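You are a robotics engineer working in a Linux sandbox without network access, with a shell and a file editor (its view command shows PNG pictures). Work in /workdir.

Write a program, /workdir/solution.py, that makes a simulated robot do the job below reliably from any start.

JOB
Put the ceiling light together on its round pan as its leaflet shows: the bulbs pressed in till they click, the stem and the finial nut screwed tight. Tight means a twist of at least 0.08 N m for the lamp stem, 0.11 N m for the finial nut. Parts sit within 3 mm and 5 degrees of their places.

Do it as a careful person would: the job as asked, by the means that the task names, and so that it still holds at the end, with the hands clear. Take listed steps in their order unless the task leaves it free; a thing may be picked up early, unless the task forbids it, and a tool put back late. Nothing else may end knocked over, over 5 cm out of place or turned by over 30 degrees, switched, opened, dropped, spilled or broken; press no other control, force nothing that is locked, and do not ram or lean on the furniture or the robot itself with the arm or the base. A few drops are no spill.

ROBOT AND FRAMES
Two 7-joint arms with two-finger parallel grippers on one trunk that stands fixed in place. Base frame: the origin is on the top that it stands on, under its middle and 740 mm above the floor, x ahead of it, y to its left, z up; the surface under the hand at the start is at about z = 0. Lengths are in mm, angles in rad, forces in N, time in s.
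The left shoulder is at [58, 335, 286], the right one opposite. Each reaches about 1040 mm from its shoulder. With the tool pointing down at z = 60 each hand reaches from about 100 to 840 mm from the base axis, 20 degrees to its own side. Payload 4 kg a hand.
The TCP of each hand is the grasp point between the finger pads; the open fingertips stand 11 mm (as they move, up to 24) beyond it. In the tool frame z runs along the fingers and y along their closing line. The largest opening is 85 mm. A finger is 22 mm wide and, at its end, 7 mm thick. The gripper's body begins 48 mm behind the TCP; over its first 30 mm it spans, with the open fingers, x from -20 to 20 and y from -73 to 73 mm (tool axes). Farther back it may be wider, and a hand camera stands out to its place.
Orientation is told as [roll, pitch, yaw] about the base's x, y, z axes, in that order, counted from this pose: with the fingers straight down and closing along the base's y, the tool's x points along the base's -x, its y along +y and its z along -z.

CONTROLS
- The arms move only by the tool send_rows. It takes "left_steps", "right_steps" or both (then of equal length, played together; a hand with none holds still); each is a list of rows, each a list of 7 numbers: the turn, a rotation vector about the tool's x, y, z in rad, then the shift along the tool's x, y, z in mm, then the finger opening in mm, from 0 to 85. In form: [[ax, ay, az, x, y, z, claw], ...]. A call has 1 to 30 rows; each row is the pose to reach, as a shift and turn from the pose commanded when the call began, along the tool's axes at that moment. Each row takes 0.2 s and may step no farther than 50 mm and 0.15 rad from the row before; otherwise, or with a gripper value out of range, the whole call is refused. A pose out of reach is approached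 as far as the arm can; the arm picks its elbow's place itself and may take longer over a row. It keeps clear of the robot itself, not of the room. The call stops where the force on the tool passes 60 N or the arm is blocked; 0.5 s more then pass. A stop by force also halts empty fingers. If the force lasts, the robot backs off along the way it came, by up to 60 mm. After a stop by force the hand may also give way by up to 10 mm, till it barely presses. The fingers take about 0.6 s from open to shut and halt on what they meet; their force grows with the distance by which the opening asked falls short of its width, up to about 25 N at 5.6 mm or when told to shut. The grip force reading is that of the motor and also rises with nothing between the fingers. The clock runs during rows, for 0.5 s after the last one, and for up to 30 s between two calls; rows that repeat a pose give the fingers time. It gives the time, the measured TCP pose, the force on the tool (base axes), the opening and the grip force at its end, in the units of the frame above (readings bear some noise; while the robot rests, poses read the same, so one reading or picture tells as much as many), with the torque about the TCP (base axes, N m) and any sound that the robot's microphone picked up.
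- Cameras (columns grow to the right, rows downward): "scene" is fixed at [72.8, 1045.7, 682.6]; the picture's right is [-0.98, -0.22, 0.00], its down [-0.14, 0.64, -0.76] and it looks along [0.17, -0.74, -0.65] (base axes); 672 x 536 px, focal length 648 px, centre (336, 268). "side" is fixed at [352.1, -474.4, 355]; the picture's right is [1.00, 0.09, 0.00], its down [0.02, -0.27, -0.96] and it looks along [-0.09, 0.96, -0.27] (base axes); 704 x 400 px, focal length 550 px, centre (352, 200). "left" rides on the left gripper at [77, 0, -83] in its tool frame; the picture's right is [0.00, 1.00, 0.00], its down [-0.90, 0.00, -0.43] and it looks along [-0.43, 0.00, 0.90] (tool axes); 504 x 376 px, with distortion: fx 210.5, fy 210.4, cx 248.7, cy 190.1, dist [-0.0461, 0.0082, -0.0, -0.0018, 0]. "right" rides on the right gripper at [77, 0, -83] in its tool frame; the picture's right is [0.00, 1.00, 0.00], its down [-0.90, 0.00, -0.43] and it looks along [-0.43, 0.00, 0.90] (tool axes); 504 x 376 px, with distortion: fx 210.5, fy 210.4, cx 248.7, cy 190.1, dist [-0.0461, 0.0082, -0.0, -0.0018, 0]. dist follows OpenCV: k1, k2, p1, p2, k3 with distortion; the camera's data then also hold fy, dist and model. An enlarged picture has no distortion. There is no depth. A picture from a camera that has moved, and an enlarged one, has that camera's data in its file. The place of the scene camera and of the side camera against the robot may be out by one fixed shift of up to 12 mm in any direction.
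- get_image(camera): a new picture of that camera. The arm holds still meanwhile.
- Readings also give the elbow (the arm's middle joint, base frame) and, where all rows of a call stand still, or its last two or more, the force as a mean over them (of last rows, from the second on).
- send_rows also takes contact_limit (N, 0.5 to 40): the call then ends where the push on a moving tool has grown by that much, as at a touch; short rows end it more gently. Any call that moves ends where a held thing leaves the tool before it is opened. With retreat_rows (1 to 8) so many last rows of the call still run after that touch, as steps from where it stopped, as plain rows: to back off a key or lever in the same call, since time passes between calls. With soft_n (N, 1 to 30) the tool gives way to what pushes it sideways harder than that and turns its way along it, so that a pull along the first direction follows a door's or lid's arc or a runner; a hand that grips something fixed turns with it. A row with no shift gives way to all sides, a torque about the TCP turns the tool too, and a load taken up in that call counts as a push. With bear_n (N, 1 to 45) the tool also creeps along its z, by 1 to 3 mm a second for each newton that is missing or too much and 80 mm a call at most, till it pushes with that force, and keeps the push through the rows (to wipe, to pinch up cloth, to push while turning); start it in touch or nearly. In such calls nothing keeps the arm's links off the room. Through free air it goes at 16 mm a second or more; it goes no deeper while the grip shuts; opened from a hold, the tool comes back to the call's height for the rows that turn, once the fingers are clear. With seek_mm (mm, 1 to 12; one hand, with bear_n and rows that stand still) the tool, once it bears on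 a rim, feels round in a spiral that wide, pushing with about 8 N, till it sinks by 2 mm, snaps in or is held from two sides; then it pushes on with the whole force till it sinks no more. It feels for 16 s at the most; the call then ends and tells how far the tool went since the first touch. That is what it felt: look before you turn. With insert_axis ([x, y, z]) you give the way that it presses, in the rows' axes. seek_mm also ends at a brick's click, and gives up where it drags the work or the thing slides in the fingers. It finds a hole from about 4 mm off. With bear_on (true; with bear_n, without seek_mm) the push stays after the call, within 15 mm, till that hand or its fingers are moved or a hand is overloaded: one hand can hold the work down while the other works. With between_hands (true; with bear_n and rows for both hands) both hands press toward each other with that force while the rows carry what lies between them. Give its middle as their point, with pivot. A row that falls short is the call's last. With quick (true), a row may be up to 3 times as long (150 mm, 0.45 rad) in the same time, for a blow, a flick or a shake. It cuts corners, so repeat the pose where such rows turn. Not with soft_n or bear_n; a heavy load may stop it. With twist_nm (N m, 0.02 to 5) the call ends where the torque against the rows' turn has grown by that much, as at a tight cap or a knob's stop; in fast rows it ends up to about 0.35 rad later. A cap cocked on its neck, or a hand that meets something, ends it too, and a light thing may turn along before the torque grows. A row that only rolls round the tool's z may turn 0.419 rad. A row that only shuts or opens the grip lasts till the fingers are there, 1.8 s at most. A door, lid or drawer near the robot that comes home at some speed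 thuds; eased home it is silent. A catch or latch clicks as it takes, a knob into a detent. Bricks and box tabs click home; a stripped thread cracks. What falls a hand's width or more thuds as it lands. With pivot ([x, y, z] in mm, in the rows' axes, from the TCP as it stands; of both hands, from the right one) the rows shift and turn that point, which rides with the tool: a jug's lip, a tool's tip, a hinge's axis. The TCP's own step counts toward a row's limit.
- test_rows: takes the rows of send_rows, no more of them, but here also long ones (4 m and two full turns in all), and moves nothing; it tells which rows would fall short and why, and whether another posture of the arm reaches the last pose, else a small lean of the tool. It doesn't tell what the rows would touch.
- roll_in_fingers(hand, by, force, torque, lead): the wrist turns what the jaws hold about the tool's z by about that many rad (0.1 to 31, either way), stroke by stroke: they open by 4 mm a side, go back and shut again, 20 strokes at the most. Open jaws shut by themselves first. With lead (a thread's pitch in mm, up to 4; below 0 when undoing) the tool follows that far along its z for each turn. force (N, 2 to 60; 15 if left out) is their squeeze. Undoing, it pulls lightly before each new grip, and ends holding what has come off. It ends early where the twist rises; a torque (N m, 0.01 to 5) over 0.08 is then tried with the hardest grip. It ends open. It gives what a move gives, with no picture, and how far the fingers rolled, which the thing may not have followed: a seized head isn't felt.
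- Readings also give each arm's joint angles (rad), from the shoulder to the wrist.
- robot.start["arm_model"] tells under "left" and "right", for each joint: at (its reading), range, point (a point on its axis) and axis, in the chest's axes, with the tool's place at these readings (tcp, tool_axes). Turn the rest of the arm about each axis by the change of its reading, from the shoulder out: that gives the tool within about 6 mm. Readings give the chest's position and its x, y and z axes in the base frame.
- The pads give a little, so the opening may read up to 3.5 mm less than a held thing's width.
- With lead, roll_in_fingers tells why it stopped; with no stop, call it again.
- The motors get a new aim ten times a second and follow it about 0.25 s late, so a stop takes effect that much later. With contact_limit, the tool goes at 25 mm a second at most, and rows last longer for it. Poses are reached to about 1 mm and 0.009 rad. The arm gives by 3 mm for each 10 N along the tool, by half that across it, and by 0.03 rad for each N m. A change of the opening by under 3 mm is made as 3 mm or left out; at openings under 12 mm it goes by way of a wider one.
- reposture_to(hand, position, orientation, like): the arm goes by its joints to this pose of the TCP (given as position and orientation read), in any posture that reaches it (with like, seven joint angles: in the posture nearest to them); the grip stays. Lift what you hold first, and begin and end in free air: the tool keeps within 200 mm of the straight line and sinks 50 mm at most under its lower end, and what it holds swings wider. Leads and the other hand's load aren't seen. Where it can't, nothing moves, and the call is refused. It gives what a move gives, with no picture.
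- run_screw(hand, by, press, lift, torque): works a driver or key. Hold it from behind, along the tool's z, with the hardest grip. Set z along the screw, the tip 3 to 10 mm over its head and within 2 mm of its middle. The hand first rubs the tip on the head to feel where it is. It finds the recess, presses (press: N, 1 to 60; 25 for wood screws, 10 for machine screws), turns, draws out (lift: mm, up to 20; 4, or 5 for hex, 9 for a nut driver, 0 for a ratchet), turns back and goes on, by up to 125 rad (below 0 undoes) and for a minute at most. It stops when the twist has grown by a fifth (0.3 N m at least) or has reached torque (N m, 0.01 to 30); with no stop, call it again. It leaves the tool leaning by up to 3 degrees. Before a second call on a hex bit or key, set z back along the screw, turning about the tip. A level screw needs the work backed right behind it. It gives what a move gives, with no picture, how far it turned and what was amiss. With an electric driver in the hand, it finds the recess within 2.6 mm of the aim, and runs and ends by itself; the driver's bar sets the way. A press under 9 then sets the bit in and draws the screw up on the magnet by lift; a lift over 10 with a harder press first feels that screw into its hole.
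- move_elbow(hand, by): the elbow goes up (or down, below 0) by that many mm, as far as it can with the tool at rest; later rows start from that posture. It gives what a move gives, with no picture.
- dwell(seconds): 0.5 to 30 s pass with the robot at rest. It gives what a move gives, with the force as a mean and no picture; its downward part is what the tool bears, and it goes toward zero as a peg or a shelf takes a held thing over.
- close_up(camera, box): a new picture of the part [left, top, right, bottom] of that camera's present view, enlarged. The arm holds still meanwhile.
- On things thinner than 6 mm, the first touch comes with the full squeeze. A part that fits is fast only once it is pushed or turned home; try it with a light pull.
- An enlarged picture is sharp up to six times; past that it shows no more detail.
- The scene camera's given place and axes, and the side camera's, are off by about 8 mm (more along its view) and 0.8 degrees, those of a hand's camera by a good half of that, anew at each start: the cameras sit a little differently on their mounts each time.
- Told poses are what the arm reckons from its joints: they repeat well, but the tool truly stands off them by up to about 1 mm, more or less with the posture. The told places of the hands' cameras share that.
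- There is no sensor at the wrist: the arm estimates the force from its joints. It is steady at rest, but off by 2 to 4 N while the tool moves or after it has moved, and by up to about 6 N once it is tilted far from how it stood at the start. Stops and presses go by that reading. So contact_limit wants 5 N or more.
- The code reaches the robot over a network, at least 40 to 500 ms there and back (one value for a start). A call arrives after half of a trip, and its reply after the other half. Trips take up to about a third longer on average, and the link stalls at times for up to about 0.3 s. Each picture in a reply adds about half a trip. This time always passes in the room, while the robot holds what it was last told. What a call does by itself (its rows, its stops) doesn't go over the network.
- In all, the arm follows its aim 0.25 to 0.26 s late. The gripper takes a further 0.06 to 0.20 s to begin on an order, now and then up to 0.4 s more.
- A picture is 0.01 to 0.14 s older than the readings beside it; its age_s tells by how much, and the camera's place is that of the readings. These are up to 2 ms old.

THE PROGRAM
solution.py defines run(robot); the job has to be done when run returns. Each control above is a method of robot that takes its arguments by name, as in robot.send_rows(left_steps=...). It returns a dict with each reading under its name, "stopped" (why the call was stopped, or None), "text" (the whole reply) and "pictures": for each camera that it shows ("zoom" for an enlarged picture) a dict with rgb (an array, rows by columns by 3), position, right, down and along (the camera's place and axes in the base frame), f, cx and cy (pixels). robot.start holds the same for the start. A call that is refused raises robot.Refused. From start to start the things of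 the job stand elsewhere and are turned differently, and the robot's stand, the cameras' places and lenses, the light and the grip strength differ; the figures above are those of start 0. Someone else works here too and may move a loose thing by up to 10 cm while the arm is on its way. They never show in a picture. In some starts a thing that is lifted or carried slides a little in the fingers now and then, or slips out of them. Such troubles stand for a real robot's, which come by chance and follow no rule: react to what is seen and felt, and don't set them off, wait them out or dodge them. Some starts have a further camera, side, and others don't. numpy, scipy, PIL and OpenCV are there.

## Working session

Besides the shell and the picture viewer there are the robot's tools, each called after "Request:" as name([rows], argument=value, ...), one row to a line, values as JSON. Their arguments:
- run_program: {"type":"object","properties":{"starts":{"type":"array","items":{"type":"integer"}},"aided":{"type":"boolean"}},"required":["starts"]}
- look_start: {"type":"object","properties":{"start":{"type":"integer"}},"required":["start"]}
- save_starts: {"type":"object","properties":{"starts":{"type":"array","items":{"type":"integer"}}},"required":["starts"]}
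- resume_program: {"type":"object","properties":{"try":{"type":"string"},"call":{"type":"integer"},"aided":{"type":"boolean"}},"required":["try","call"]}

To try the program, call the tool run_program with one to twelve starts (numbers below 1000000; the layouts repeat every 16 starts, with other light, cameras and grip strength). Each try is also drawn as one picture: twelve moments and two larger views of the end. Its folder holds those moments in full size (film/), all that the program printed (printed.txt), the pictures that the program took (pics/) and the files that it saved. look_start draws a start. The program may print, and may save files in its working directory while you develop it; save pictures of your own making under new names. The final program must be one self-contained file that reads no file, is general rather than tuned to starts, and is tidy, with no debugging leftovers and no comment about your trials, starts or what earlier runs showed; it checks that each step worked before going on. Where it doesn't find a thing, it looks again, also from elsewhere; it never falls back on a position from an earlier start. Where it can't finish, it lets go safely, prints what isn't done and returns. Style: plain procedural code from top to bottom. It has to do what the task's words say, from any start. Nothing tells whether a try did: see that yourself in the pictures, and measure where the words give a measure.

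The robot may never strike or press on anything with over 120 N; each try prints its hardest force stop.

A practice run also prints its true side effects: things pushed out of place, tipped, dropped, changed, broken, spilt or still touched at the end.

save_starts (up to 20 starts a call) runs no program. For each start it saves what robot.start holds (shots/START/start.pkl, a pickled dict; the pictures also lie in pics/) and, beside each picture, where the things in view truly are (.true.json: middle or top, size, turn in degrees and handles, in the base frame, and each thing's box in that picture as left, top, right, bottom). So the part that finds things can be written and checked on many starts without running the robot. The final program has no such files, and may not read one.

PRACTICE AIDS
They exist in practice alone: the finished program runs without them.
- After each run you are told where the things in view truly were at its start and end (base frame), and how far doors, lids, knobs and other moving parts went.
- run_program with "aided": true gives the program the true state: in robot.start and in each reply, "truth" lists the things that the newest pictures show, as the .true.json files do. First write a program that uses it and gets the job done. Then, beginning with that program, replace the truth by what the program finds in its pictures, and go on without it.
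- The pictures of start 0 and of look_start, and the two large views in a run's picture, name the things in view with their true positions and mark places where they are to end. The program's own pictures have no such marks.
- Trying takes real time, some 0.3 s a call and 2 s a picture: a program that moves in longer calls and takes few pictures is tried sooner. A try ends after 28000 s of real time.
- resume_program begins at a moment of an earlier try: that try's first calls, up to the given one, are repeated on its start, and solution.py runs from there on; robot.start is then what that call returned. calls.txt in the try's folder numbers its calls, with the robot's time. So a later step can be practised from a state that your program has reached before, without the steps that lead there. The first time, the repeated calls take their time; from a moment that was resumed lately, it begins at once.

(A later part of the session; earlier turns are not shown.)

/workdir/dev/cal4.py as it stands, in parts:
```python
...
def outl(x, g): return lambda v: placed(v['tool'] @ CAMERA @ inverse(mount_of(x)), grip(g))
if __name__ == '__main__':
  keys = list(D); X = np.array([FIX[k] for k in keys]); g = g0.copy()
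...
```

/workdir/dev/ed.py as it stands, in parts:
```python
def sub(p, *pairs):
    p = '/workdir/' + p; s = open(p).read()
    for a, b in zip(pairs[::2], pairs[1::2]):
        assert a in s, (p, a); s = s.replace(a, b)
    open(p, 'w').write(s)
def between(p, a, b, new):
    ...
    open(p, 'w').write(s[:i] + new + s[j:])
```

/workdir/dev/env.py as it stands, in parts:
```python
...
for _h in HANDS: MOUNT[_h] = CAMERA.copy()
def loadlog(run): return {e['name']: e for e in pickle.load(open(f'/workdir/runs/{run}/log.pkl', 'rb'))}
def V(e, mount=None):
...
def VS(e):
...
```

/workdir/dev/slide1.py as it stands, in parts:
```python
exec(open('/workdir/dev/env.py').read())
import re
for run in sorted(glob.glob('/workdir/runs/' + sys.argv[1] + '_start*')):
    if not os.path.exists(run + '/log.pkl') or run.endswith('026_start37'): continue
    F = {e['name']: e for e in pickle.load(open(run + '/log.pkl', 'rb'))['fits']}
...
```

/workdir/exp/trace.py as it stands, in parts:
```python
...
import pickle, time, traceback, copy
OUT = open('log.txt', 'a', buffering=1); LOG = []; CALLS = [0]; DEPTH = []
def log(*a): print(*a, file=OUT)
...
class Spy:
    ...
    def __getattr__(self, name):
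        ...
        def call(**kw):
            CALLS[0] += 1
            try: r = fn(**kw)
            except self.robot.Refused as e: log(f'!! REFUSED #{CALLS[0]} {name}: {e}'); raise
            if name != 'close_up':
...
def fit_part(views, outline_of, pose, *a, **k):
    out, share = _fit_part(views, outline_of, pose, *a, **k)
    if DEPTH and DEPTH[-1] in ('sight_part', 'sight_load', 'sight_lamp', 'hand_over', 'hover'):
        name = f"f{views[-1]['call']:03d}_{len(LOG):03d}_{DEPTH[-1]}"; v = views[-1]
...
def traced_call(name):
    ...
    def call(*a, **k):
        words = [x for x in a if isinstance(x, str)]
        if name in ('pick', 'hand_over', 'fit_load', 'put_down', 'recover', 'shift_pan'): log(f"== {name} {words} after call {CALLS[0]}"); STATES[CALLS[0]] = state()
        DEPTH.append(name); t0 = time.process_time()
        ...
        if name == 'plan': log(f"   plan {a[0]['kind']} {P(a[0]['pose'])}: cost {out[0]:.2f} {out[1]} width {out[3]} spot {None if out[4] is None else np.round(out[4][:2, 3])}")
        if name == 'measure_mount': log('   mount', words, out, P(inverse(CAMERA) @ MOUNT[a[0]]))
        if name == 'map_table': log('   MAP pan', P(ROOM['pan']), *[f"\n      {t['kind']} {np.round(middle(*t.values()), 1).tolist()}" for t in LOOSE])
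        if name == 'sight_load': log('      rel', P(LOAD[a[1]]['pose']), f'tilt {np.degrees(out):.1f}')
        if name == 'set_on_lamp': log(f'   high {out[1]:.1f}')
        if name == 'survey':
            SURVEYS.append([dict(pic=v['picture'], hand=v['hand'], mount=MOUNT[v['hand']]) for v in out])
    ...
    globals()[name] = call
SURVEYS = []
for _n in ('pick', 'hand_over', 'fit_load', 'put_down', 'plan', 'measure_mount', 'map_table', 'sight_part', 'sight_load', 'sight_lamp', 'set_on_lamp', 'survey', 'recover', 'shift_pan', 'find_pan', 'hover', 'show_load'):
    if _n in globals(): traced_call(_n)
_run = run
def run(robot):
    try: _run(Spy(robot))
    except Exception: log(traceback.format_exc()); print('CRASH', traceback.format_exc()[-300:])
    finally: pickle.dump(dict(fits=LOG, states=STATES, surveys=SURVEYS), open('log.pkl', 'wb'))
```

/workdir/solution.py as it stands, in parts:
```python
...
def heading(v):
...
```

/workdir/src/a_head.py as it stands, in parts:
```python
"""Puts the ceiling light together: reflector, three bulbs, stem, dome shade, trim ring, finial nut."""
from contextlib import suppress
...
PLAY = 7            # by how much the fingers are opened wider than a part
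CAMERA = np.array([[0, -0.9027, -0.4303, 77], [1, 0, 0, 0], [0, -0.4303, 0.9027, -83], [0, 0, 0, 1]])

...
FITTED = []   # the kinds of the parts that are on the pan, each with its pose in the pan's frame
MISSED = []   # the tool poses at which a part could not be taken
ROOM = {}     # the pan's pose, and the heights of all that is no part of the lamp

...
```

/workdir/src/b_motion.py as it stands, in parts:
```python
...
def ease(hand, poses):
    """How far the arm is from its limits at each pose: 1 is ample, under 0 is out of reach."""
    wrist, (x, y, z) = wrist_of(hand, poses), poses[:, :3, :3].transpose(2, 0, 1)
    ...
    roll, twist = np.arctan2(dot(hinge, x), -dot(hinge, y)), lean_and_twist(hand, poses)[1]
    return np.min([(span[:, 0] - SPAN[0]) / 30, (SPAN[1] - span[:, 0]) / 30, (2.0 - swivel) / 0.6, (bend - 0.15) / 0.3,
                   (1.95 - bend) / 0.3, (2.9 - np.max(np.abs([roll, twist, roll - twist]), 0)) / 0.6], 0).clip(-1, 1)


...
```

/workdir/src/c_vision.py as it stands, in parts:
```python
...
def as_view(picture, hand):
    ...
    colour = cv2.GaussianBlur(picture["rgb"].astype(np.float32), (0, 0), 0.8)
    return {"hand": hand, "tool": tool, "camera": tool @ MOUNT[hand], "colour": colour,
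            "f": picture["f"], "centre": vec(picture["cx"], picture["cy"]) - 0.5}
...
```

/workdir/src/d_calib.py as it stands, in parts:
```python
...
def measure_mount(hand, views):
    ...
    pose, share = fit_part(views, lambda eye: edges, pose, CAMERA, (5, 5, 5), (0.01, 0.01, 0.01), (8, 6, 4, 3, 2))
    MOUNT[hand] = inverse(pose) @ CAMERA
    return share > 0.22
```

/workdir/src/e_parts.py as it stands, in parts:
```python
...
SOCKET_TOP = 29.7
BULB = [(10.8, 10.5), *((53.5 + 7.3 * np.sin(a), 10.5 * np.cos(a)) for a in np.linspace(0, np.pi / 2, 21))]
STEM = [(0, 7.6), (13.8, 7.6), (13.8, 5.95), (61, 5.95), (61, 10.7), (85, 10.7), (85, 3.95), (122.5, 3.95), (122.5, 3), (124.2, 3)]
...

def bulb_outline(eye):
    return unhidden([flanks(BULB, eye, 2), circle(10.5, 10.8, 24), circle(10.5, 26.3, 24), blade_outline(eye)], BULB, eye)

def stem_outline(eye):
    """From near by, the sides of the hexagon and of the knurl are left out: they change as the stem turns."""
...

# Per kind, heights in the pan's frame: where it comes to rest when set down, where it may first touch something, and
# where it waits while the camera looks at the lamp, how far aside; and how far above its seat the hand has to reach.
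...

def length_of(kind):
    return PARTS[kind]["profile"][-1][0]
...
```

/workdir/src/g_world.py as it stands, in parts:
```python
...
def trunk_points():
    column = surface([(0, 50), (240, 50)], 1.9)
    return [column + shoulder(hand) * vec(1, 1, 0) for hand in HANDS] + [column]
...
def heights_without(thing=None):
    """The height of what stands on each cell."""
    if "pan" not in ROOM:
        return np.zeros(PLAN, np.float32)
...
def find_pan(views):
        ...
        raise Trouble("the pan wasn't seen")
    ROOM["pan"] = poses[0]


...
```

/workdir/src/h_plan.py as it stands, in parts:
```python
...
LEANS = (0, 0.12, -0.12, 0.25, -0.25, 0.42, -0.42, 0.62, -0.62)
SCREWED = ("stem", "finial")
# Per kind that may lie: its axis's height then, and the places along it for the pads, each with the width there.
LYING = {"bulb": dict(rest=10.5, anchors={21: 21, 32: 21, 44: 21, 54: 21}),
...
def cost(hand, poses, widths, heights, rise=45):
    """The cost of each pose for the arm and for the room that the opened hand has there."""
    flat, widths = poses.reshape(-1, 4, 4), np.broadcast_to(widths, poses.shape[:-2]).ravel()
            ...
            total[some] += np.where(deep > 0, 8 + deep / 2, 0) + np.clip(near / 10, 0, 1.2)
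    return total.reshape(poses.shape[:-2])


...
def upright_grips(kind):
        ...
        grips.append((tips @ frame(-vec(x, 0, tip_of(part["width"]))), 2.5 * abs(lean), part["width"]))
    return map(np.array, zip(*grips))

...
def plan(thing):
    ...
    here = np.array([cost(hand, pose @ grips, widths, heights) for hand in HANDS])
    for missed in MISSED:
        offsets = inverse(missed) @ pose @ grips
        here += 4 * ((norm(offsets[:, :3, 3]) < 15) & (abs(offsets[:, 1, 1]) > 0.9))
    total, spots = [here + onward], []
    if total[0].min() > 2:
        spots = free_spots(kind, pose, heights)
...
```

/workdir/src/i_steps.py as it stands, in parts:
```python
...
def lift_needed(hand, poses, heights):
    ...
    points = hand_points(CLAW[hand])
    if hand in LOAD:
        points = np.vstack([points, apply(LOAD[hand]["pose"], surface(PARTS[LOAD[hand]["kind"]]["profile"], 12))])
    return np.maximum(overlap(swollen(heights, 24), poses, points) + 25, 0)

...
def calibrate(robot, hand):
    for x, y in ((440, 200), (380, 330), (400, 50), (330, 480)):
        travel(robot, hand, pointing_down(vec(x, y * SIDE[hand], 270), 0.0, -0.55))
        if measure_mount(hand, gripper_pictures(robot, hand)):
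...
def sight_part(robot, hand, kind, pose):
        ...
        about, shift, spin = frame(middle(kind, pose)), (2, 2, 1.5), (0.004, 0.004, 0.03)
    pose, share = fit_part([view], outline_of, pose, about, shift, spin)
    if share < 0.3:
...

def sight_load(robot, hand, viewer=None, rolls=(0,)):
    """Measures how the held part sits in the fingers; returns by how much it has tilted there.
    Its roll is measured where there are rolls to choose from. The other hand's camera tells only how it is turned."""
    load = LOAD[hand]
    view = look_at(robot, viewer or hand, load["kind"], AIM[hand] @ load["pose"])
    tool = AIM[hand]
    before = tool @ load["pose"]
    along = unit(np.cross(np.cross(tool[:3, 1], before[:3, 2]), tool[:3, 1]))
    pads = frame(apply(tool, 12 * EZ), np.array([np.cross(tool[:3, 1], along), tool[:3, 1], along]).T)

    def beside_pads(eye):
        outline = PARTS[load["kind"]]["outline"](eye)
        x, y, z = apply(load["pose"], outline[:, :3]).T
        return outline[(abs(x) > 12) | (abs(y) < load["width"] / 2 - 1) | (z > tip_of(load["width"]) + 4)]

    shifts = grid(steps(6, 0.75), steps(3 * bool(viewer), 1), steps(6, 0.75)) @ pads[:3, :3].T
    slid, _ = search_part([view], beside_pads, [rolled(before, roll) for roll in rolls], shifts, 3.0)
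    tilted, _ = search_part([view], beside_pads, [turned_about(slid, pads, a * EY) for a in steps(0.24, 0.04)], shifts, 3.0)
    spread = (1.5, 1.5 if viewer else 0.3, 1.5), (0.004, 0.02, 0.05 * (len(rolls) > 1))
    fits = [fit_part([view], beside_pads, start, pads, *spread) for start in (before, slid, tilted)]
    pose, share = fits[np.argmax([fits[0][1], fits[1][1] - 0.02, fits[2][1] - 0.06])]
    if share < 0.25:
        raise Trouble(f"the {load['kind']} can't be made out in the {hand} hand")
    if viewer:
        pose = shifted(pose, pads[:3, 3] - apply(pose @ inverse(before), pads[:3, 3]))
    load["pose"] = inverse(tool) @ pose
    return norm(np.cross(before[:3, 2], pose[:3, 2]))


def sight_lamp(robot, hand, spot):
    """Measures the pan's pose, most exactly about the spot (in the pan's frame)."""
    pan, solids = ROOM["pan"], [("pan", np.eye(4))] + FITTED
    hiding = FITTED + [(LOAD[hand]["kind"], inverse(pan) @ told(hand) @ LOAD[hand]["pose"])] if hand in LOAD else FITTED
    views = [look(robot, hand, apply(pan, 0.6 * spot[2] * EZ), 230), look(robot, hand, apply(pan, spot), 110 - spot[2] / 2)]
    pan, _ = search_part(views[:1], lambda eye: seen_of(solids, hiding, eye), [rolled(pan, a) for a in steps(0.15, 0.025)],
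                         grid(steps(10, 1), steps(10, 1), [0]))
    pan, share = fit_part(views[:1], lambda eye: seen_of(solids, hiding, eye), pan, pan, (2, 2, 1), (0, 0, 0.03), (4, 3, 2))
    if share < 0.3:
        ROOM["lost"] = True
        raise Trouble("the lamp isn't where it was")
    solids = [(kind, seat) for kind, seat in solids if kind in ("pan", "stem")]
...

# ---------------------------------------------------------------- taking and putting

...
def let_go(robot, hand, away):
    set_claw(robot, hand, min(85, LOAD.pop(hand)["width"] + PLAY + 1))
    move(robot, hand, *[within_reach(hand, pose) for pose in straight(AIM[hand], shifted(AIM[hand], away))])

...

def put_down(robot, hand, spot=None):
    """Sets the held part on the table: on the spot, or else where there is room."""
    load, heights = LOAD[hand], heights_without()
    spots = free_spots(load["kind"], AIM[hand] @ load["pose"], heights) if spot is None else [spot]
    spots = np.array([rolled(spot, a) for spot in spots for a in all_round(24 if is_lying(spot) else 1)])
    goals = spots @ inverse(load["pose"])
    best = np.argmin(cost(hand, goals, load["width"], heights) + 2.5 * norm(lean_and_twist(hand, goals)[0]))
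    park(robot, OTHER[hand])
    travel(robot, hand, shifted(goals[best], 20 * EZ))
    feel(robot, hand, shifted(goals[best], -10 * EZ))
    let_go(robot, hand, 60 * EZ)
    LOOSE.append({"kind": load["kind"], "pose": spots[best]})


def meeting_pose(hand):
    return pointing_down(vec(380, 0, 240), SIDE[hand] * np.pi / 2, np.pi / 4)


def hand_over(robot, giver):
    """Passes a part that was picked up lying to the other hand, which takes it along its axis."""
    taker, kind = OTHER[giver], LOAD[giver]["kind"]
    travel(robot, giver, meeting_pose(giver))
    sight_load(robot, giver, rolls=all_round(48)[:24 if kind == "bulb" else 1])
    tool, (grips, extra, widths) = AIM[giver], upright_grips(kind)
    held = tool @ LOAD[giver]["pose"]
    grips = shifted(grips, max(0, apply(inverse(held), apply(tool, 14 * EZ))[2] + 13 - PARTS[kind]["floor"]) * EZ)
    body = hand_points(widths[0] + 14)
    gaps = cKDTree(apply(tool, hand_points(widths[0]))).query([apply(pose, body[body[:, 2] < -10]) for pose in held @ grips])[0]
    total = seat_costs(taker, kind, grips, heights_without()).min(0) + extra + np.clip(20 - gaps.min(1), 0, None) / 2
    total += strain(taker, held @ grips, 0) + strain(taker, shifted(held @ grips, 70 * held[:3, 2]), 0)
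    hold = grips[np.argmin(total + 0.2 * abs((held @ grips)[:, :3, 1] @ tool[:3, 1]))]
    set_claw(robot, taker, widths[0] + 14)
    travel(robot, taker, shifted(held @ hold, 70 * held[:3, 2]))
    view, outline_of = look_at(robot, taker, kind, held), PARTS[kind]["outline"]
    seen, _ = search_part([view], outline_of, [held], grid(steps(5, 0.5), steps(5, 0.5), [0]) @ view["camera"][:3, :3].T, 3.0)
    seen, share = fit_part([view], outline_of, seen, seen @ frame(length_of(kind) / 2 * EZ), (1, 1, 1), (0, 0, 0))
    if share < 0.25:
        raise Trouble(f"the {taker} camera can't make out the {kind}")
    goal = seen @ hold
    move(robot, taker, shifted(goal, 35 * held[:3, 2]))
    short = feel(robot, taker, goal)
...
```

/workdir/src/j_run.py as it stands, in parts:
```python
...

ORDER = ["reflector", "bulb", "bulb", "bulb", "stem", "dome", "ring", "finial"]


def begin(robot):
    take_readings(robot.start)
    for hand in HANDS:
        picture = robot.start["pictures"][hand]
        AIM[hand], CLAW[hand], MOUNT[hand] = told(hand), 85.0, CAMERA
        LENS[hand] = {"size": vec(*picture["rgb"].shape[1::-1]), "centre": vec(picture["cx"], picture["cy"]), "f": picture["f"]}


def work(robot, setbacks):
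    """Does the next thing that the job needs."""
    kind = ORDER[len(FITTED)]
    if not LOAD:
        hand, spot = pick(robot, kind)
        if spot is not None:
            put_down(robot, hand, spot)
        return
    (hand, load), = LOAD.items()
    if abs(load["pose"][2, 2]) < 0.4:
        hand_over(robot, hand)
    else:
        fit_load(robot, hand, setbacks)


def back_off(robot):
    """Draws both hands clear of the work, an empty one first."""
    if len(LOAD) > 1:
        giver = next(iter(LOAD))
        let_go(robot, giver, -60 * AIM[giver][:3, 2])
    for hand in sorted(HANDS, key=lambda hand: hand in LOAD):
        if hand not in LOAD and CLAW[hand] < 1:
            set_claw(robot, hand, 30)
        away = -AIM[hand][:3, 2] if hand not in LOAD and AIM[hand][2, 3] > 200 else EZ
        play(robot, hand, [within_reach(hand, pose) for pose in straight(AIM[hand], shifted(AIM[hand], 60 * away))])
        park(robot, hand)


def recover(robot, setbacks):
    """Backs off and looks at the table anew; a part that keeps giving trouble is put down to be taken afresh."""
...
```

```bash
cd /workdir && cp -r src /tmp/src_026
cat > /tmp/ed1.py <<'E'
exec(open('/workdir/dev/ed.py').read())
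sub('src/a_head.py', "MISSED = []   # the tool poses at which a part could not be taken", "MISSED = []   # the tool poses at which a part could not be taken or fitted")
sub('src/b_motion.py',
'''    """How far the arm is from its limits at each pose: 1 is ample, under 0 is out of reach."""''',
'''    """How far the arm is from its limits and from the parked other arm at each pose: 1 is ample, under 0 is out of reach."""''',
'''    return np.min([(span[:, 0] - SPAN[0]) / 30, (SPAN[1] - span[:, 0]) / 30, (2.0 - swivel) / 0.6, (bend - 0.15) / 0.3,
                   (1.95 - bend) / 0.3, (2.9 - np.max(np.abs([roll, twist, roll - twist]), 0)) / 0.6], 0).clip(-1, 1)''',
'''    flat, other = wrist[:, :2], vec(88, -378 * SIDE[hand]) - shoulder(hand)[:2]
    gap = norm(flat * np.clip(flat @ other / dot(flat, flat), 0, 1)[:, None] - other)
    return np.min([(span[:, 0] - SPAN[0]) / 30, (SPAN[1] - span[:, 0]) / 30, (gap - 115) / 30,
                   (2.0 - swivel) / 0.6, (bend - 0.15) / 0.3, (1.95 - bend) / 0.3,
                   (2.9 - np.max(np.abs([roll, twist, roll - twist]), 0)) / 0.6], 0).clip(-1, 1)''')
between('src/e_parts.py', "# Per kind, heights in the pan's frame", "def length_of", '''# Per kind, heights in the pan's frame: where it comes to rest when set down, above which it can't touch anything, and
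# where it waits while the camera looks at the lamp, how far aside. Further, how far above its seat the hand has to
# reach, by how much it may stay above its seat, and how far apart the tries are when it doesn't go in.
SEATS = {"reflector": dict(z=8, entry=34, look=100, aside=140, rise=45, high=3.5, slack=0.8),
         "bulb": dict(z=18.8, entry=34, look=62, aside=0, rise=45, high=8, slack=0.6),
         "stem": dict(z=20, entry=52, look=80, aside=0, rise=60, high=3.5, slack=0.8),
         "dome": dict(z=8, entry=52, look=170, aside=210, rise=150, high=3.5, slack=1.1),
         "ring": dict(z=126, entry=145, look=200, aside=0, rise=60, high=6, slack=0.7),
         "finial": dict(z=139, entry=145, look=175, aside=0, rise=36, high=3.5, slack=0.7)}


''')
sub('src/g_world.py', "column = surface([(0, 50), (240, 50)], 1.9)", "column = surface([(0, 50), (340, 50)], 1.9)",
'''    ROOM["pan"] = poses[0]
''', '''    ROOM["pan"] = at_height(poses[0], ROOM["pan"][2, 3]) if FITTED else poses[0]
''')
sub('src/h_plan.py', '''    """The cost of each pose for the arm and for the room that the opened hand has there."""''',
 '''    """The cost of each pose for the arm, for the room that the opened hand has there and for earlier failures there."""''',
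'''    return total.reshape(poses.shape[:-2])
''', '''    for missed in MISSED:
        offsets = inverse(missed) @ flat
        total += 3 * ((norm(offsets[:, :3, 3]) < 15) & (abs(offsets[:, 1, 1]) > 0.9))
    return total.reshape(poses.shape[:-2])
''',
'''    for missed in MISSED:
        offsets = inverse(missed) @ pose @ grips
        here += 4 * ((norm(offsets[:, :3, 3]) < 15) & (abs(offsets[:, 1, 1]) > 0.9))
''', '')

between('src/i_steps.py', "def sight_load(", "# ---------------------------------------------------------------- taking and putting", '''def sight_load(robot, hand, viewer=None, rolls=(0,)):
    """Measures how the held part sits in the fingers. Its roll is measured where there are rolls to choose from.
    The other hand's camera tells only how it is turned."""
    load = LOAD[hand]
    view = look_at(robot, viewer or hand, load["kind"], AIM[hand] @ load["pose"])
    tool = AIM[hand]
    before = tool @ load["pose"]
    along = unit(np.cross(np.cross(tool[:3, 1], before[:3, 2]), tool[:3, 1]))
    pads = frame(apply(tool, 12 * EZ), np.array([np.cross(tool[:3, 1], along), tool[:3, 1], along]).T)

    def beside_pads(eye):
        outline = PARTS[load["kind"]]["outline"](eye)
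        x, y, z = apply(load["pose"], outline[:, :3]).T
        return outline[(abs(x) > 12) | (abs(y) < load["width"] / 2 - 1) | (z > tip_of(load["width"]) + 4)]

    shifts = grid(steps(7.5, 0.75), steps(3 * bool(viewer), 1), np.arange(-6, 7 if viewer else 21, 0.75)) @ tool[:3, :3].T
    slid, _ = search_part([view], beside_pads, [rolled(before, roll) for roll in rolls], shifts, 3.0)
    tilts = [turned_about(frame(before[:3, 3], slid[:3, :3]), pads, a * EY) for a in steps(0.12 if viewer else 0.4, 0.04)]
    tilted, _ = search_part([view], beside_pads, tilts, shifts, 3.0)
    spread = (1.5, 1.5 if viewer else 0.3, 1.5), (0.004, 0.02, 0.05 * (len(rolls) > 1))
    fits = [fit_part([view], beside_pads, start, pads, *spread) for start in (before, slid, tilted)]
    pose, share = fits[np.argmax([fits[0][1], fits[1][1] - 0.02, fits[2][1] - 0.06])]
    if share < 0.25:
        raise Trouble(f"the {load['kind']} can't be made out in the {hand} hand")
    if viewer:
        pose = shifted(pose, pads[:3, 3] - apply(pose @ inverse(before), pads[:3, 3]))
    load["pose"] = inverse(tool) @ pose


def sight_lamp(robot, hand, spot):
    """Measures the pan's pose, most exactly about the spot (in the pan's frame); its height only while the sockets show."""
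    pan, solids = ROOM["pan"], [("pan", np.eye(4))] + FITTED
    hiding = FITTED + [(LOAD[hand]["kind"], inverse(pan) @ told(hand) @ LOAD[hand]["pose"])] if hand in LOAD else FITTED
    views = [look(robot, hand, apply(pan, 0.6 * spot[2] * EZ), 230), look(robot, hand, apply(pan, spot), 110 - spot[2] / 2)]
    pan, _ = search_part(views[:1], lambda eye: seen_of(solids, hiding, eye), [rolled(pan, a) for a in steps(0.15, 0.025)],
                         grid(steps(10, 1), steps(10, 1), [0]))
    rise = 0.5 * (len(FITTED) < 4)
    pan, share = fit_part(views[:1], lambda eye: seen_of(solids, hiding, eye), pan, pan, (2, 2, rise), (0, 0, 0.03), (4, 3, 2))
    if share < 0.3:
        ROOM["lost"] = True
        raise Trouble("the lamp isn't where it was")
    solids = [(kind, seat) for kind, seat in solids if kind in ("pan", "stem")]
    ROOM["pan"], _ = fit_part(views, lambda eye: seen_of(solids, hiding, eye), pan, pan, (1, 1, rise), (0, 0, 0.01), (6, 4, 3, 2))


''')
E
python3 /tmp/ed1.py && cat > dev/load2.py <<'E'
exec(open('/workdir/dev/env.py').read())
# replay every own/viewer sight_load of a run with the present code
import re, copy
def replay(e, rolls):
    own = e['hand'] in e['load']; h = e['hand'] if own else OTHER[e['hand']]
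    v = VS(e)[0]; LOAD.clear(); LOAD.update(copy.deepcopy(e['load'])); AIM.update(e['tools']); AIM[e['hand']] = v['tool']
    globals()['look_at'] = lambda *a: v
    shares = []; fp = fit_part
    def spy(*a, **k): out = fp(*a, **k); shares.append(round(out[1], 2)); return out
    globals()['fit_part'] = spy
    try: sight_load(None, h, None if own else e['hand'], rolls)
    except Trouble as t: print(t)
    finally: globals()['fit_part'] = fp
    return AIM[h] @ LOAD[h]['pose'], shares, v, h
if __name__ == '__main__':
  ims = []
  for run in sorted(glob.glob('/workdir/runs/' + sys.argv[1])):
    if not os.path.exists(run + '/log.pkl') or run.endswith('026_start37'): continue
    F = [e for e in pickle.load(open(run + '/log.pkl', 'rb'))['fits'] if e['name'].endswith('sight_load')]
    for tri in zip(F[::3], F[1::3], F[2::3]):
        e = tri[int(np.argmax([tri[0]['share'], tri[1]['share'] - .02, tri[2]['share'] - .06]))]
        if e['hand'] not in e['load']: continue
        L = e['load'][e['hand']]; k = L['kind']; across_ = abs(L['pose'][2, 2]) < .4
        pose, shares, v, h = replay(e, all_round(48)[:24] if k == 'bulb' and across_ else steps(.1 * (k == 'reflector'), .05))
        d = pose[:3, 3] - e['pose'][:3, 3]; t = np.degrees(norm(swing(pose[:3, 2], e['pose'][:3, 2])))
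        if norm(d) > .7 or t > 1:
            print(run[-11:], e['name'][:4], k, 'old', round(e['share'], 2), 'new', shares, d, round(t, 1), flush=True)
            im = overlay(v, seen_outline(PARTS[k]['outline'], e['pose'], v), col=(0, 0, 255)); ims.append(overlay(v, seen_outline(PARTS[k]['outline'], pose, v), im=im))
  if ims: sheet(ims[:12], 4, scale=.55)
E
time python3 dev/load2.py "026_start*"
```

```text
026_start32 f550 bulb old 0.89 new [np.float64(0.89), np.float64(0.83), np.float64(1.0)] [  2.13 -15.94  -9.04] 23.7
026_start32 f574 bulb old 0.87 new [np.float64(0.72), np.float64(0.87), np.float64(0.98)] [  1.09 -11.6   -0.62] 22.0
026_start33 f263 bulb old 0.8 new [np.float64(0.8), np.float64(0.77), np.float64(0.9)] [  0.44 -11.03 -12.59] 23.8
real	0m46.894s
user	0m45.157s
sys	0m1.971s
```

```bash
cd /workdir && python3 - <<'E'
exec(open('/workdir/dev/ed.py').read())
sub('src/i_steps.py', "for a in steps(0.12 if viewer else 0.4, 0.04)]", "for a in steps(0.4 if held_across(hand) else 0.16, 0.04)]",
"def sight_load(", '''def held_across(hand):
    return abs(LOAD[hand]["pose"][2, 2]) < 0.6


def sight_load(''')
E
cat > dev/load3.py <<'E'
__name__ = 'x'
exec(open('/workdir/dev/load2.py').read())
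F = fits_of('026_start32'); ims = []
for key in ('f410_070', 'f574', 'f550'):
    e = next(v for k, v in F.items() if k.startswith(key))
    got = []; fp = fit_part
    def fit_part(*a, **k): out = fp(*a, **k); got.append(out); return out
    pose, shares, v, h = replay(e, (0,)); fit_part = fp
    print(key, P(e['load'][h]['pose']))
    for p, s in got: print('   ', round(s, 2), P(inverse(AIM[h]) @ p)); ims.append(overlay(v, seen_outline(bulb_outline, p, v), gain=1.4)[60:400, 150:470])
sheet(ims, 3)
E
python3 dev/load3.py
```

```text
f410_070 ([-9.78, 0.83, 60.59], [-36.67, 164.99, -3.82])
    0.66 ([-8.3, 0.92, 61.16], [-36.77, 165.66, -4.14])
    0.71 ([-8.04, 0.88, 60.52], [-36.74, 165.35, -3.88])
    0.76 ([-13.06, 0.07, 68.69], [-36.04, 162.09, -3.69])
f574 ([-7.64, 0.1, 58.78], [178.04, 14.81, 11.26])
    0.72 ([-5.9, 0.27, 60.37], [178.36, 14.84, 7.69])
    0.87 ([-7.65, -0.06, 62.49], [178.51, 14.89, 10.09])
    0.87 ([-7.67, -0.06, 62.65], [178.52, 14.88, 9.87])
f550 ([-6.83, 1.18, 58.74], [176.85, 16.34, 11.3])
    0.89 ([-6.55, 0.08, 58.95], [178.04, 16.58, 9.18])
    0.83 ([-6.52, 0.09, 58.81], [178.0, 16.57, 9.34])
    0.75 ([-5.44, 0.42, 54.91], [177.11, 16.36, 13.89])
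```

View /workdir/view/a.png

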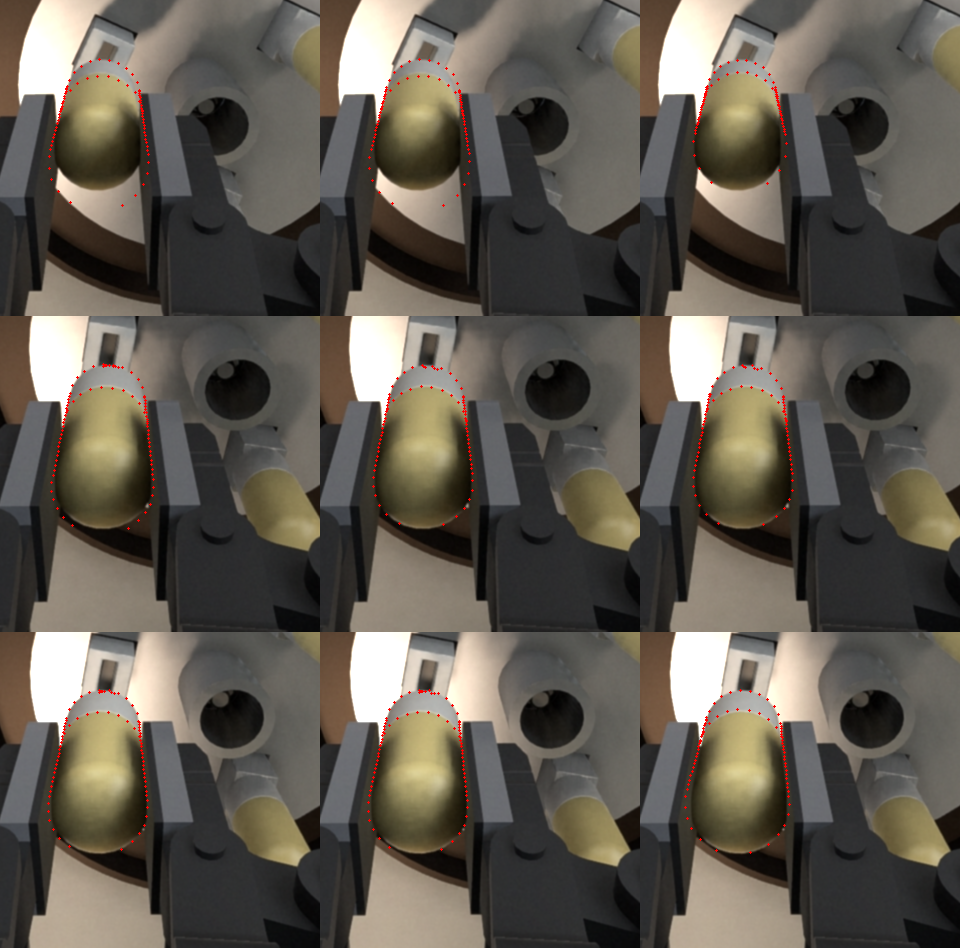

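```bash
cd /workdir && python3 - <<'E'
exec(open('/workdir/dev/ed.py').read())
between('src/e_parts.py', "def bulb_outline(", "def stem_outline(", '''def crown_outline(eye):
    """The silhouette of a bulb's rounded end, which is half of a flattened ball."""
    ball = frame(53.5 * EZ, np.diag([10.5, 10.5, 7.3]))
    toward = apply(inverse(ball), eye)
    rim = circle(np.sqrt(1 - 1 / dot(toward, toward)), 1 / norm(toward), 40)
    rim = placed(ball @ frame(np.zeros(3), turn(swing(EZ, toward))), rim)
    return rim[rim[:, 2] > 53.5]


def bulb_outline(eye):
    edges = [flanks(BULB[:2], eye, 2), crown_outline(eye), circle(10.5, 10.8, 24), circle(10.5, 26.3, 24), blade_outline(eye)]
    return unhidden(edges, BULB, eye)


''')
sub('src/e_parts.py', "np.linspace(0, np.pi / 2, 21))]", "np.linspace(0, np.pi / 2, 7))]")
E
python3 dev/load3.py && python3 dev/load2.py "026_start*" | sed 's/np.float64//g'
```

```text
f410_070 ([-9.78, 0.83, 60.59], [-36.67, 164.99, -3.82])
    0.65 ([-8.19, 0.89, 60.83], [-36.74, 165.41, -3.99])
    0.87 ([-14.93, -0.07, 73.6], [-36.45, 163.95, -4.0])
    0.89 ([-14.83, -0.07, 73.22], [-36.39, 163.73, -4.0])
f574 ([-7.64, 0.1, 58.78], [178.04, 14.81, 11.26])
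    0.65 ([-4.63, 1.17, 57.72], [176.11, 14.43, 7.07])
    0.88 ([-7.68, -0.08, 62.55], [178.56, 14.9, 10.08])
    0.88 ([-7.72, -0.08, 62.8], [178.59, 14.88, 9.76])
f550 ([-6.83, 1.18, 58.74], [176.85, 16.34, 11.3])
    0.87 ([-6.85, -0.1, 59.18], [178.48, 16.66, 10.12])
    0.92 ([-6.8, -0.09, 58.81], [178.45, 16.66, 10.63])
    0.8 ([-5.87, 0.17, 56.0], [177.77, 16.45, 13.43])
026_start32 f410 bulb old 0.71 new [(0.65), (0.87), (0.89)] [  0.41  -4.31 -14.32] 1.4
026_start32 f550 bulb old 0.89 new [(0.87), (0.92), (0.8)] [-0.14 -0.28  0.1 ] 1.0
026_start39 f276 bulb old 0.82 new [(0.79), (0.82), (0.82)] [0.35 0.01 1.88] 2.2
```

```bash
cd /workdir && cat > /tmp/ed2.py <<'E'
exec(open('/workdir/dev/ed.py').read())
between('src/i_steps.py', "def put_down(", None, '''def put_down(robot, hand, spot=None):
    """Sets the held part on the table: on the spot, or else where there is room."""
    load, heights = LOAD[hand], heights_without()
    spots = free_spots(load["kind"], AIM[hand] @ load["pose"], heights) if spot is None else [spot]
    if not spots:
        raise Trouble(f"there is no room for the {load['kind']} on the table")
    spots = np.array([rolled(spot, a) for spot in spots for a in all_round(24 if is_lying(spot) else 1)])
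    goals = spots @ inverse(load["pose"])
    best = np.argmin(cost(hand, goals, load["width"], heights) + 2.5 * norm(lean_and_twist(hand, goals)[0]))
    park(robot, OTHER[hand])
    travel(robot, hand, shifted(goals[best], 30 * EZ))
    feel(robot, hand, shifted(goals[best], -10 * EZ))
    LOOSE.append({"kind": load["kind"], "pose": spots[best]})
    let_go(robot, hand, 60 * EZ)


# ---------------------------------------------------------------- from hand to hand
# One hand holds the part across its axis and sees its lower end; the other holds it along its axis.

def meeting_pose(hand):
    return pointing_down(vec(380, 0, 240), SIDE[hand] * np.pi / 2, np.pi / 4)


def crowding(crosswise, lengthwise, width):
    """For each pose of the hand that grips along the part, the cost of its nearness to the one that grips across it."""
    body, others = hand_points(width + 14), cKDTree(apply(crosswise, hand_points(width)))
    gaps = others.query([apply(pose, body[body[:, 2] < -10]) for pose in lengthwise])[0].min(1)
    return np.clip(20 - gaps, 0, None) / 2 + 0.2 * abs(lengthwise[:, :3, 1] @ crosswise[:3, 1])


def take_over(robot, giver, hold, width, side, slides=(0,)):
    """The other hand comes from that side and takes the part with that grip; the giver lets go and draws back."""
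    taker, kind, held = OTHER[giver], LOAD[giver]["kind"], AIM[giver] @ LOAD[giver]["pose"]
    set_claw(robot, taker, width + 14)
    travel(robot, taker, shifted(held @ hold, 70 * side))
    view, outline_of = look_at(robot, taker, kind, held), PARTS[kind]["outline"]
    shifts = grid(steps(6, 0.5), steps(6, 0.5), [0]) @ view["camera"][:3, :3].T
    seen, _ = search_part([view], outline_of, [backed(held, slide) for slide in slides], shifts, 3.0)
    seen, share = fit_part([view], outline_of, seen, frame(middle(kind, seen)), (1, 1, 1), (0, 0, 0))
    if share < 0.25:
        raise Trouble(f"the {taker} camera can't make out the {kind}")
    move(robot, taker, shifted(seen @ hold, 35 * side))
    short = feel(robot, taker, seen @ hold)
    if short > 4:
        raise Trouble(f"the hands didn't meet at the {kind}")
    grip(robot, taker, kind, inverse(shifted(seen @ hold, short * side)) @ seen, width)
    let_go(robot, giver, -60 * AIM[giver][:3, 2])


def hand_over(robot, giver):
    """Passes a part that is held across its axis to the other hand, in a grip that suits the lamp."""
    taker, kind = OTHER[giver], LOAD[giver]["kind"]
    park(robot, taker)
    travel(robot, giver, meeting_pose(giver))
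    sight_load(robot, giver, rolls=all_round(48)[:24 if kind == "bulb" else 1])
    tool, (grips, extra, widths) = AIM[giver], upright_grips(kind)
    held = tool @ LOAD[giver]["pose"]
    grips = shifted(grips, max(0, apply(inverse(held), apply(tool, 14 * EZ))[2] + 13 - PARTS[kind]["floor"]) * EZ)
    total = seat_costs(taker, kind, grips, heights_without()).min(0) + extra + crowding(tool, held @ grips, widths[0])
    total += strain(taker, held @ grips, 0) + strain(taker, shifted(held @ grips, 70 * held[:3, 2]), 0)
    take_over(robot, giver, grips[np.argmin(total)], widths[0], held[:3, 2])
    sight_load(robot, taker, giver, rolls=steps(0.3 * (kind == "bulb"), 0.1))
    park(robot, giver)


def hand_back(robot, giver):
    """Passes a bulb back, blade edge-on to the other hand's camera, so that it can be handed over afresh."""
    taker = OTHER[giver]
    meeting, (grips, _, widths) = meeting_pose(taker), lying_grips("bulb")
    helds = np.array([rolled(meeting @ inverse(grips[0]), a) for a in all_round(24)])
    tools = helds @ inverse(LOAD[giver]["pose"])
    best = np.argmin(strain(giver, tools, 0) + crowding(meeting, tools, widths[0]) + abs(helds[:, :3, 1] @ meeting[:3, 2]))
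    travel(robot, giver, tools[best])
    take_over(robot, giver, inverse(helds[best]) @ meeting, widths[0], -meeting[:3, 2], slides=(-4, 0, 4, 8, 12, 16))
    park(robot, giver)


# ---------------------------------------------------------------- fitting a part to the lamp

def tool_for(hand, seat, z):
    """The tool's pose with its load over the seat, at that height."""
    return ROOM["pan"] @ at_height(seat, z) @ inverse(LOAD[hand]["pose"])


def hover(robot, hand, seat):
    """Brings the held part over its seat, and measures the pan and the part there."""
    load = LOAD[hand]
    kind, way, before = load["kind"], SEATS[load["kind"]], load["pose"]
    lookout = tool_for(hand, seat, way["look"])
    if way["aside"]:
        sides = np.array([shifted(lookout, aside * lookout[:3, 1]) for aside in (way["aside"], -way["aside"])])
        lifts = lift_needed(hand, sides, heights_without())
        sides = np.array([within_reach(hand, shifted(side, lift * EZ)) for side, lift in zip(sides, lifts)])
        lookout = sides[np.argmin(lifts / 50 - ease(hand, sides))]
    travel(robot, hand, lookout)
    sight_lamp(robot, hand, at_height(seat, 140 if way["look"] > 140 else SOCKET_TOP)[:3, 3])
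    if way["aside"]:
        travel(robot, hand, tool_for(hand, seat, way["look"]))
    rolls = steps(0.15 * (kind == "reflector"), 0.05)
    sight_load(robot, hand, rolls=rolls)
    if kind == "bulb" and norm(load["pose"][:3, 3] - before[:3, 3]) > 7:
        raise Trouble("the bulb has slid in the fingers")
    if kind == "reflector":
        move(robot, hand, tool_for(hand, seat, way["entry"] + 4))
        sight_load(robot, hand, rolls=rolls)
        view = look(robot, hand, apply(ROOM["pan"], SOCKET_TOP * EZ), 200)
        ROOM["pan"], _ = fit_part([view], slots_outline, ROOM["pan"], ROOM["pan"], (1, 1, 0.5), (0, 0, 0.015), (4, 3, 2))


def set_on_lamp(robot, hand, seat):
    """Lowers the held part to its seat; while it stays high, tries again a little to the side."""
    kind = LOAD[hand]["kind"]
    way = SEATS[kind]
    for k in range(8):
        aim = shifted(rolled(seat, 0.12 * wrap(k, 3) * (kind == "bulb")), way["slack"] * np.sqrt(k) * level(2.4 * k))
        above = tool_for(hand, aim, way["entry"])
        move(robot, hand, within_reach(hand, at_height(above, AIM[hand][2, 3])), above)
        high = feel(robot, hand, tool_for(hand, aim, way["z"] - 9)) - 9
        if high < -6:
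            break
        if high < way["high"]:
            return
        move(robot, hand, at_height(AIM[hand], max(above[2, 3], AIM[hand][2, 3] + 4)))
    raise Trouble(f"the {kind} didn't go down into its place")


def press_home(robot, hand):
    for limit in (18, 26, 30):
        feel(robot, hand, shifted(AIM[hand], -9 * EZ), limit)
        if "snap" in HEARD:
            return
    raise Trouble("the bulb didn't click")


def twist(robot, hand, by, **options):
    reply = take_readings(robot.roll_in_fingers(hand=hand, by=float(by), force=20, lead=1.5 * float(np.sign(by)), **options))
    AIM[hand], CLAW[hand] = told(hand), opening(hand)
    return reply["stopped"], abs(reply["fingers rolled"])


def screw_tight(robot, hand):
    """Screws down the part that stands on its thread; if the twist doesn't rise when it should, takes it off again."""
    load, turned = LOAD.pop(hand), 0
    slid = max(0, inverse(load["pose"])[2, 3] - tip_of(load["width"]) - PARTS[load["kind"]]["floor"])
    for _ in range(5):
        stopped, angle = twist(robot, hand, 10, torque=SCREWED[load["kind"]]["torque"])
        turned += angle
        if stopped:
            break
        move(robot, hand, pointing_down(vec(*ROOM["pan"][:2, 3], AIM[hand][2, 3] - slid), heading(AIM[hand][:3, 0])))
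        slid = 0
    if not (stopped and "torque asked" in stopped and turned > 10):
        twist(robot, hand, -min(31, turned + 3))
        grip(robot, hand, load["kind"], load["pose"], load["width"])
        raise Trouble(f"the {load['kind']} didn't come tight")


def check_seated(robot, hand):
    """Looks at the part just let go; if it isn't at its seat, it counts as loose again."""
    kind, seat = FITTED[-1]
    sight_lamp(robot, hand, seat[:3, 3])
    pose = sight_part(robot, hand, kind, ROOM["pan"] @ seat)
    if norm(pose[:3, 3] - apply(ROOM["pan"], seat[:3, 3])) > 6:
        FITTED.pop()
        LOOSE.append({"kind": kind, "pose": pose})


def fit_load(robot, hand):
    """Puts the held part in its place on the lamp and makes sure of it."""
    kind = LOAD[hand]["kind"]
    park(robot, OTHER[hand])
    seat = seats(kind)[seat_costs(hand, kind, inverse(LOAD[hand]["pose"])[None], heights_without()).argmin()]
    MISSED.append(tool_for(hand, seat, seat[2, 3]))
    hover(robot, hand, seat)
    HEARD.clear()
    set_on_lamp(robot, hand, seat)
    if kind == "bulb" and "snap" not in HEARD:
        press_home(robot, hand)
    if kind in SCREWED:
        screw_tight(robot, hand)
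        seat = at_height(seat, SCREWED[kind]["z"])
    FITTED.append((kind, seat))
    MISSED.clear()
    let_go(robot, hand, 70 * EZ)
    if kind in ("reflector", "dome", "ring"):
        check_seated(robot, hand)
''')
sub('src/i_steps.py', '''    set_claw(robot, hand, min(85, LOAD.pop(hand)["width"] + PLAY + 1))
''', '''    if hand in LOAD:
        set_claw(robot, hand, min(85, LOAD.pop(hand)["width"] + PLAY + 1))
''',
'''    for x, y in ((440, 200), (380, 330), (400, 50), (330, 480)):
''', '''    set_claw(robot, hand, 85.0)
    for x, y in ((440, 200), (380, 330), (400, 50), (330, 480)):
''')
sub('src/h_plan.py', 'SCREWED = ("stem", "finial")\n', '', "    return map(np.array, zip(*grips))", "    return [np.array(column) for column in zip(*grips)]")
sub('src/e_parts.py', '''slack=0.7)}

''', '''slack=0.7)}

# Per kind that is screwed on: the twist to tighten it with, and its height in the pan's frame then.
SCREWED = {"stem": dict(torque=0.15, z=16), "finial": dict(torque=0.18, z=134)}

''')
sub('src/d_calib.py', '''    MOUNT[hand] = inverse(pose) @ CAMERA
    return share > 0.22''', '''    if share > 0.22:
        MOUNT[hand] = inverse(pose) @ CAMERA
    return hand in MOUNT''')
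sub('src/c_vision.py', 'tool @ MOUNT[hand], "colour"', 'tool @ MOUNT.get(hand, CAMERA), "colour"')
between('src/j_run.py', "ORDER = ", None, '''ORDER = ["reflector", "bulb", "bulb", "bulb", "stem", "dome", "ring", "finial"]
NAMES = {"stem": "lamp stem", "dome": "dome shade", "ring": "trim ring", "finial": "finial nut"}


def begin(robot):
    take_readings(robot.start)
    for hand in HANDS:
        picture = robot.start["pictures"][hand]
        AIM[hand], CLAW[hand] = told(hand), 85.0
        LENS[hand] = {"size": vec(*picture["rgb"].shape[1::-1]), "centre": vec(picture["cx"], picture["cy"]), "f": picture["f"]}


def back_off(robot):
    """Draws both hands clear of the work and parks them, an empty one first."""
    if len(LOAD) > 1:
        giver = next(iter(LOAD))
        let_go(robot, giver, -60 * AIM[giver][:3, 2])
    for hand in sorted(HANDS, key=lambda hand: hand in LOAD):
        if hand not in LOAD and CLAW[hand] < 1:
            set_claw(robot, hand, 30)
        if AIM[hand][2, 3] < 290:
            away = -AIM[hand][:3, 2] if hand not in LOAD and AIM[hand][2, 3] > 200 else EZ
            play(robot, hand, [within_reach(hand, pose) for pose in straight(AIM[hand], shifted(AIM[hand], 60 * away))])
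        park(robot, hand)


def take_stock(robot, setbacks):
    """Backs off and looks at the table anew. A bulb is gripped afresh; a part that keeps giving trouble is put down."""
    back_off(robot)
    for hand in HANDS:
        if hand not in MOUNT:
            calibrate(robot, hand)
    for hand in list(LOAD):
        if LOAD[hand]["kind"] == "bulb" and not held_across(hand):
            hand_back(robot, hand)
    if LOAD and setbacks % 3 == 0:
        put_down(robot, next(iter(LOAD)))
    shift = 30 * level(2.2 * setbacks) * (setbacks > 0)
    if not LOAD:
        map_table(survey(robot, shift), ORDER[len(FITTED):])
    elif ROOM.get("lost"):
        find_pan(survey(robot, shift))


def work(robot):
    """Does the next thing that the job needs."""
    holder = next(iter(LOAD), None)
    if holder is None:
        hand, spot = pick(robot, ORDER[len(FITTED)])
        if spot is not None:
            put_down(robot, hand, spot)
    elif held_across(holder):
        hand_over(robot, holder)
    else:
        fit_load(robot, holder)


def finish(robot):
    """Leaves the hands empty and clear, and tells what isn't done."""
    for _ in range(3):
        with suppress(Trouble, robot.Refused):
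            back_off(robot)
            if not LOAD:
                break
            put_down(robot, next(iter(LOAD)))
    if len(FITTED) < len(ORDER):
        print("Not fitted:", ", ".join(NAMES.get(kind, kind) for kind in ORDER[len(FITTED):]))


def run(robot):
    begin(robot)
    setbacks, turns, unsure = 0, 0, True
    while len(FITTED) < len(ORDER) and setbacks < 9 and turns < 24 and NOW["t"] < TIME_LIMIT:
        done, turns = len(FITTED), turns + 1
        try:
            if unsure:
                take_stock(robot, setbacks)
            unsure = False
            work(robot)
        except (Trouble, robot.Refused) as trouble:
            print("Setback:", trouble)
            setbacks, unsure = setbacks + 1, True
        if len(FITTED) > done:
            setbacks, turns = 0, 0
    finish(robot)
''')
sub('src/g_world.py', '''    ROOM["pan"] = at_height(poses[0], ROOM["pan"][2, 3]) if FITTED else poses[0]
''', '''    ROOM.update(pan=at_height(poses[0], ROOM["pan"][2, 3]) if FITTED else poses[0], lost=False)
''', '''    if "pan" not in ROOM:''', '''    if "clutter" not in ROOM:''')
sub('src/a_head.py', "CAMERA = np.array", "TIME_LIMIT = 6000   # seconds after which no new step is begun\nCAMERA = np.array",
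 "ROOM = {}     # the pan's pose, and the heights of all that is no part of the lamp", "ROOM = {}     # the pan's pose and whether it is lost, and the heights of all that is no part of the lamp")
sub('exp/trace.py', "'recover', 'shift_pan'):", "'take_stock', 'hand_back'):", "'recover', 'shift_pan', 'find_pan', 'hover', 'show_load')", "'take_stock', 'find_pan', 'hover', 'hand_back', 'check_seated', 'screw_tight')",
 "'hand_over', 'hover'):", "'hand_over', 'hand_back', 'hover'):",
 """log('      rel', P(LOAD[a[1]]['pose']), f'tilt {np.degrees(out):.1f}')""", """log('      rel', P(LOAD[a[1]]['pose']))""",
 """        if name == 'set_on_lamp': log(f'   high {out[1]:.1f}')\n""", "",
 "P(inverse(CAMERA) @ MOUNT[a[0]])", "P(inverse(CAMERA) @ MOUNT.get(a[0], CAMERA))",
 "SURVEYS = []\n", """SURVEYS = []
TIME_LIMIT = 2800
_feel = feel
def feel(robot, hand, goal, limit=6):
    out = _feel(robot, hand, goal, limit)
    if DEPTH and DEPTH[-1] == 'set_on_lamp': log(f"   high {LOAD[hand]['kind']} {out - 9:.1f}")
    return out
""", "            CALLS[0] += 1\n", "            CALLS[0] += 1\n            if CALLS[0] > 2000 or time.time() - T0 > 5400: raise RuntimeError('watchdog')\n", "DEPTH = []", "DEPTH = []; T0 = time.time()")
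E
python3 /tmp/ed2.py && python3 build.py exp/trace.py && python3 -m pyflakes solution.py 2>/dev/null | head; python3 -c "
import numpy as np
print([round((k+1.5)%3-1.5,1) for k in range(8)])"; ls /tmp/world*.pkl | wc -l; cat dev/map1.py
```

```text
[0.0, 1.0, -1.0, 0.0, 1.0, -1.0, 0.0, 1.0]
16
exec(open('/workdir/dev/env.py').read())
import time
NAMES = dict(pan='lamp pan', reflector='reflector', bulb='light bulb', stem='lamp stem', dome='dome shade', ring='trim ring', finial='finial nut')
W = ['reflector'] + ['bulb'] * 3 + ['stem', 'dome', 'ring', 'finial']
for n in map(int, sys.argv[1:]):
    vs = survey_of(n); t0 = time.time(); add_tints(vs); T = truth_of(n); map_table(vs, W); s = ''
    for th in LOOSE:
        c = middle(*th.values()); d = min(norm(c[:2] - t['centre'][:2]) for t in T if t['name'] == NAMES[th['kind']]); s += f" {th['kind'][:3]} {d:.1f}"
    print(n, round(time.time() - t0), len(LOOSE), s, flush=True)
    pickle.dump((dict(ROOM), list(LOOSE)), open(f'/tmp/world{n}.pkl', 'wb'))
```

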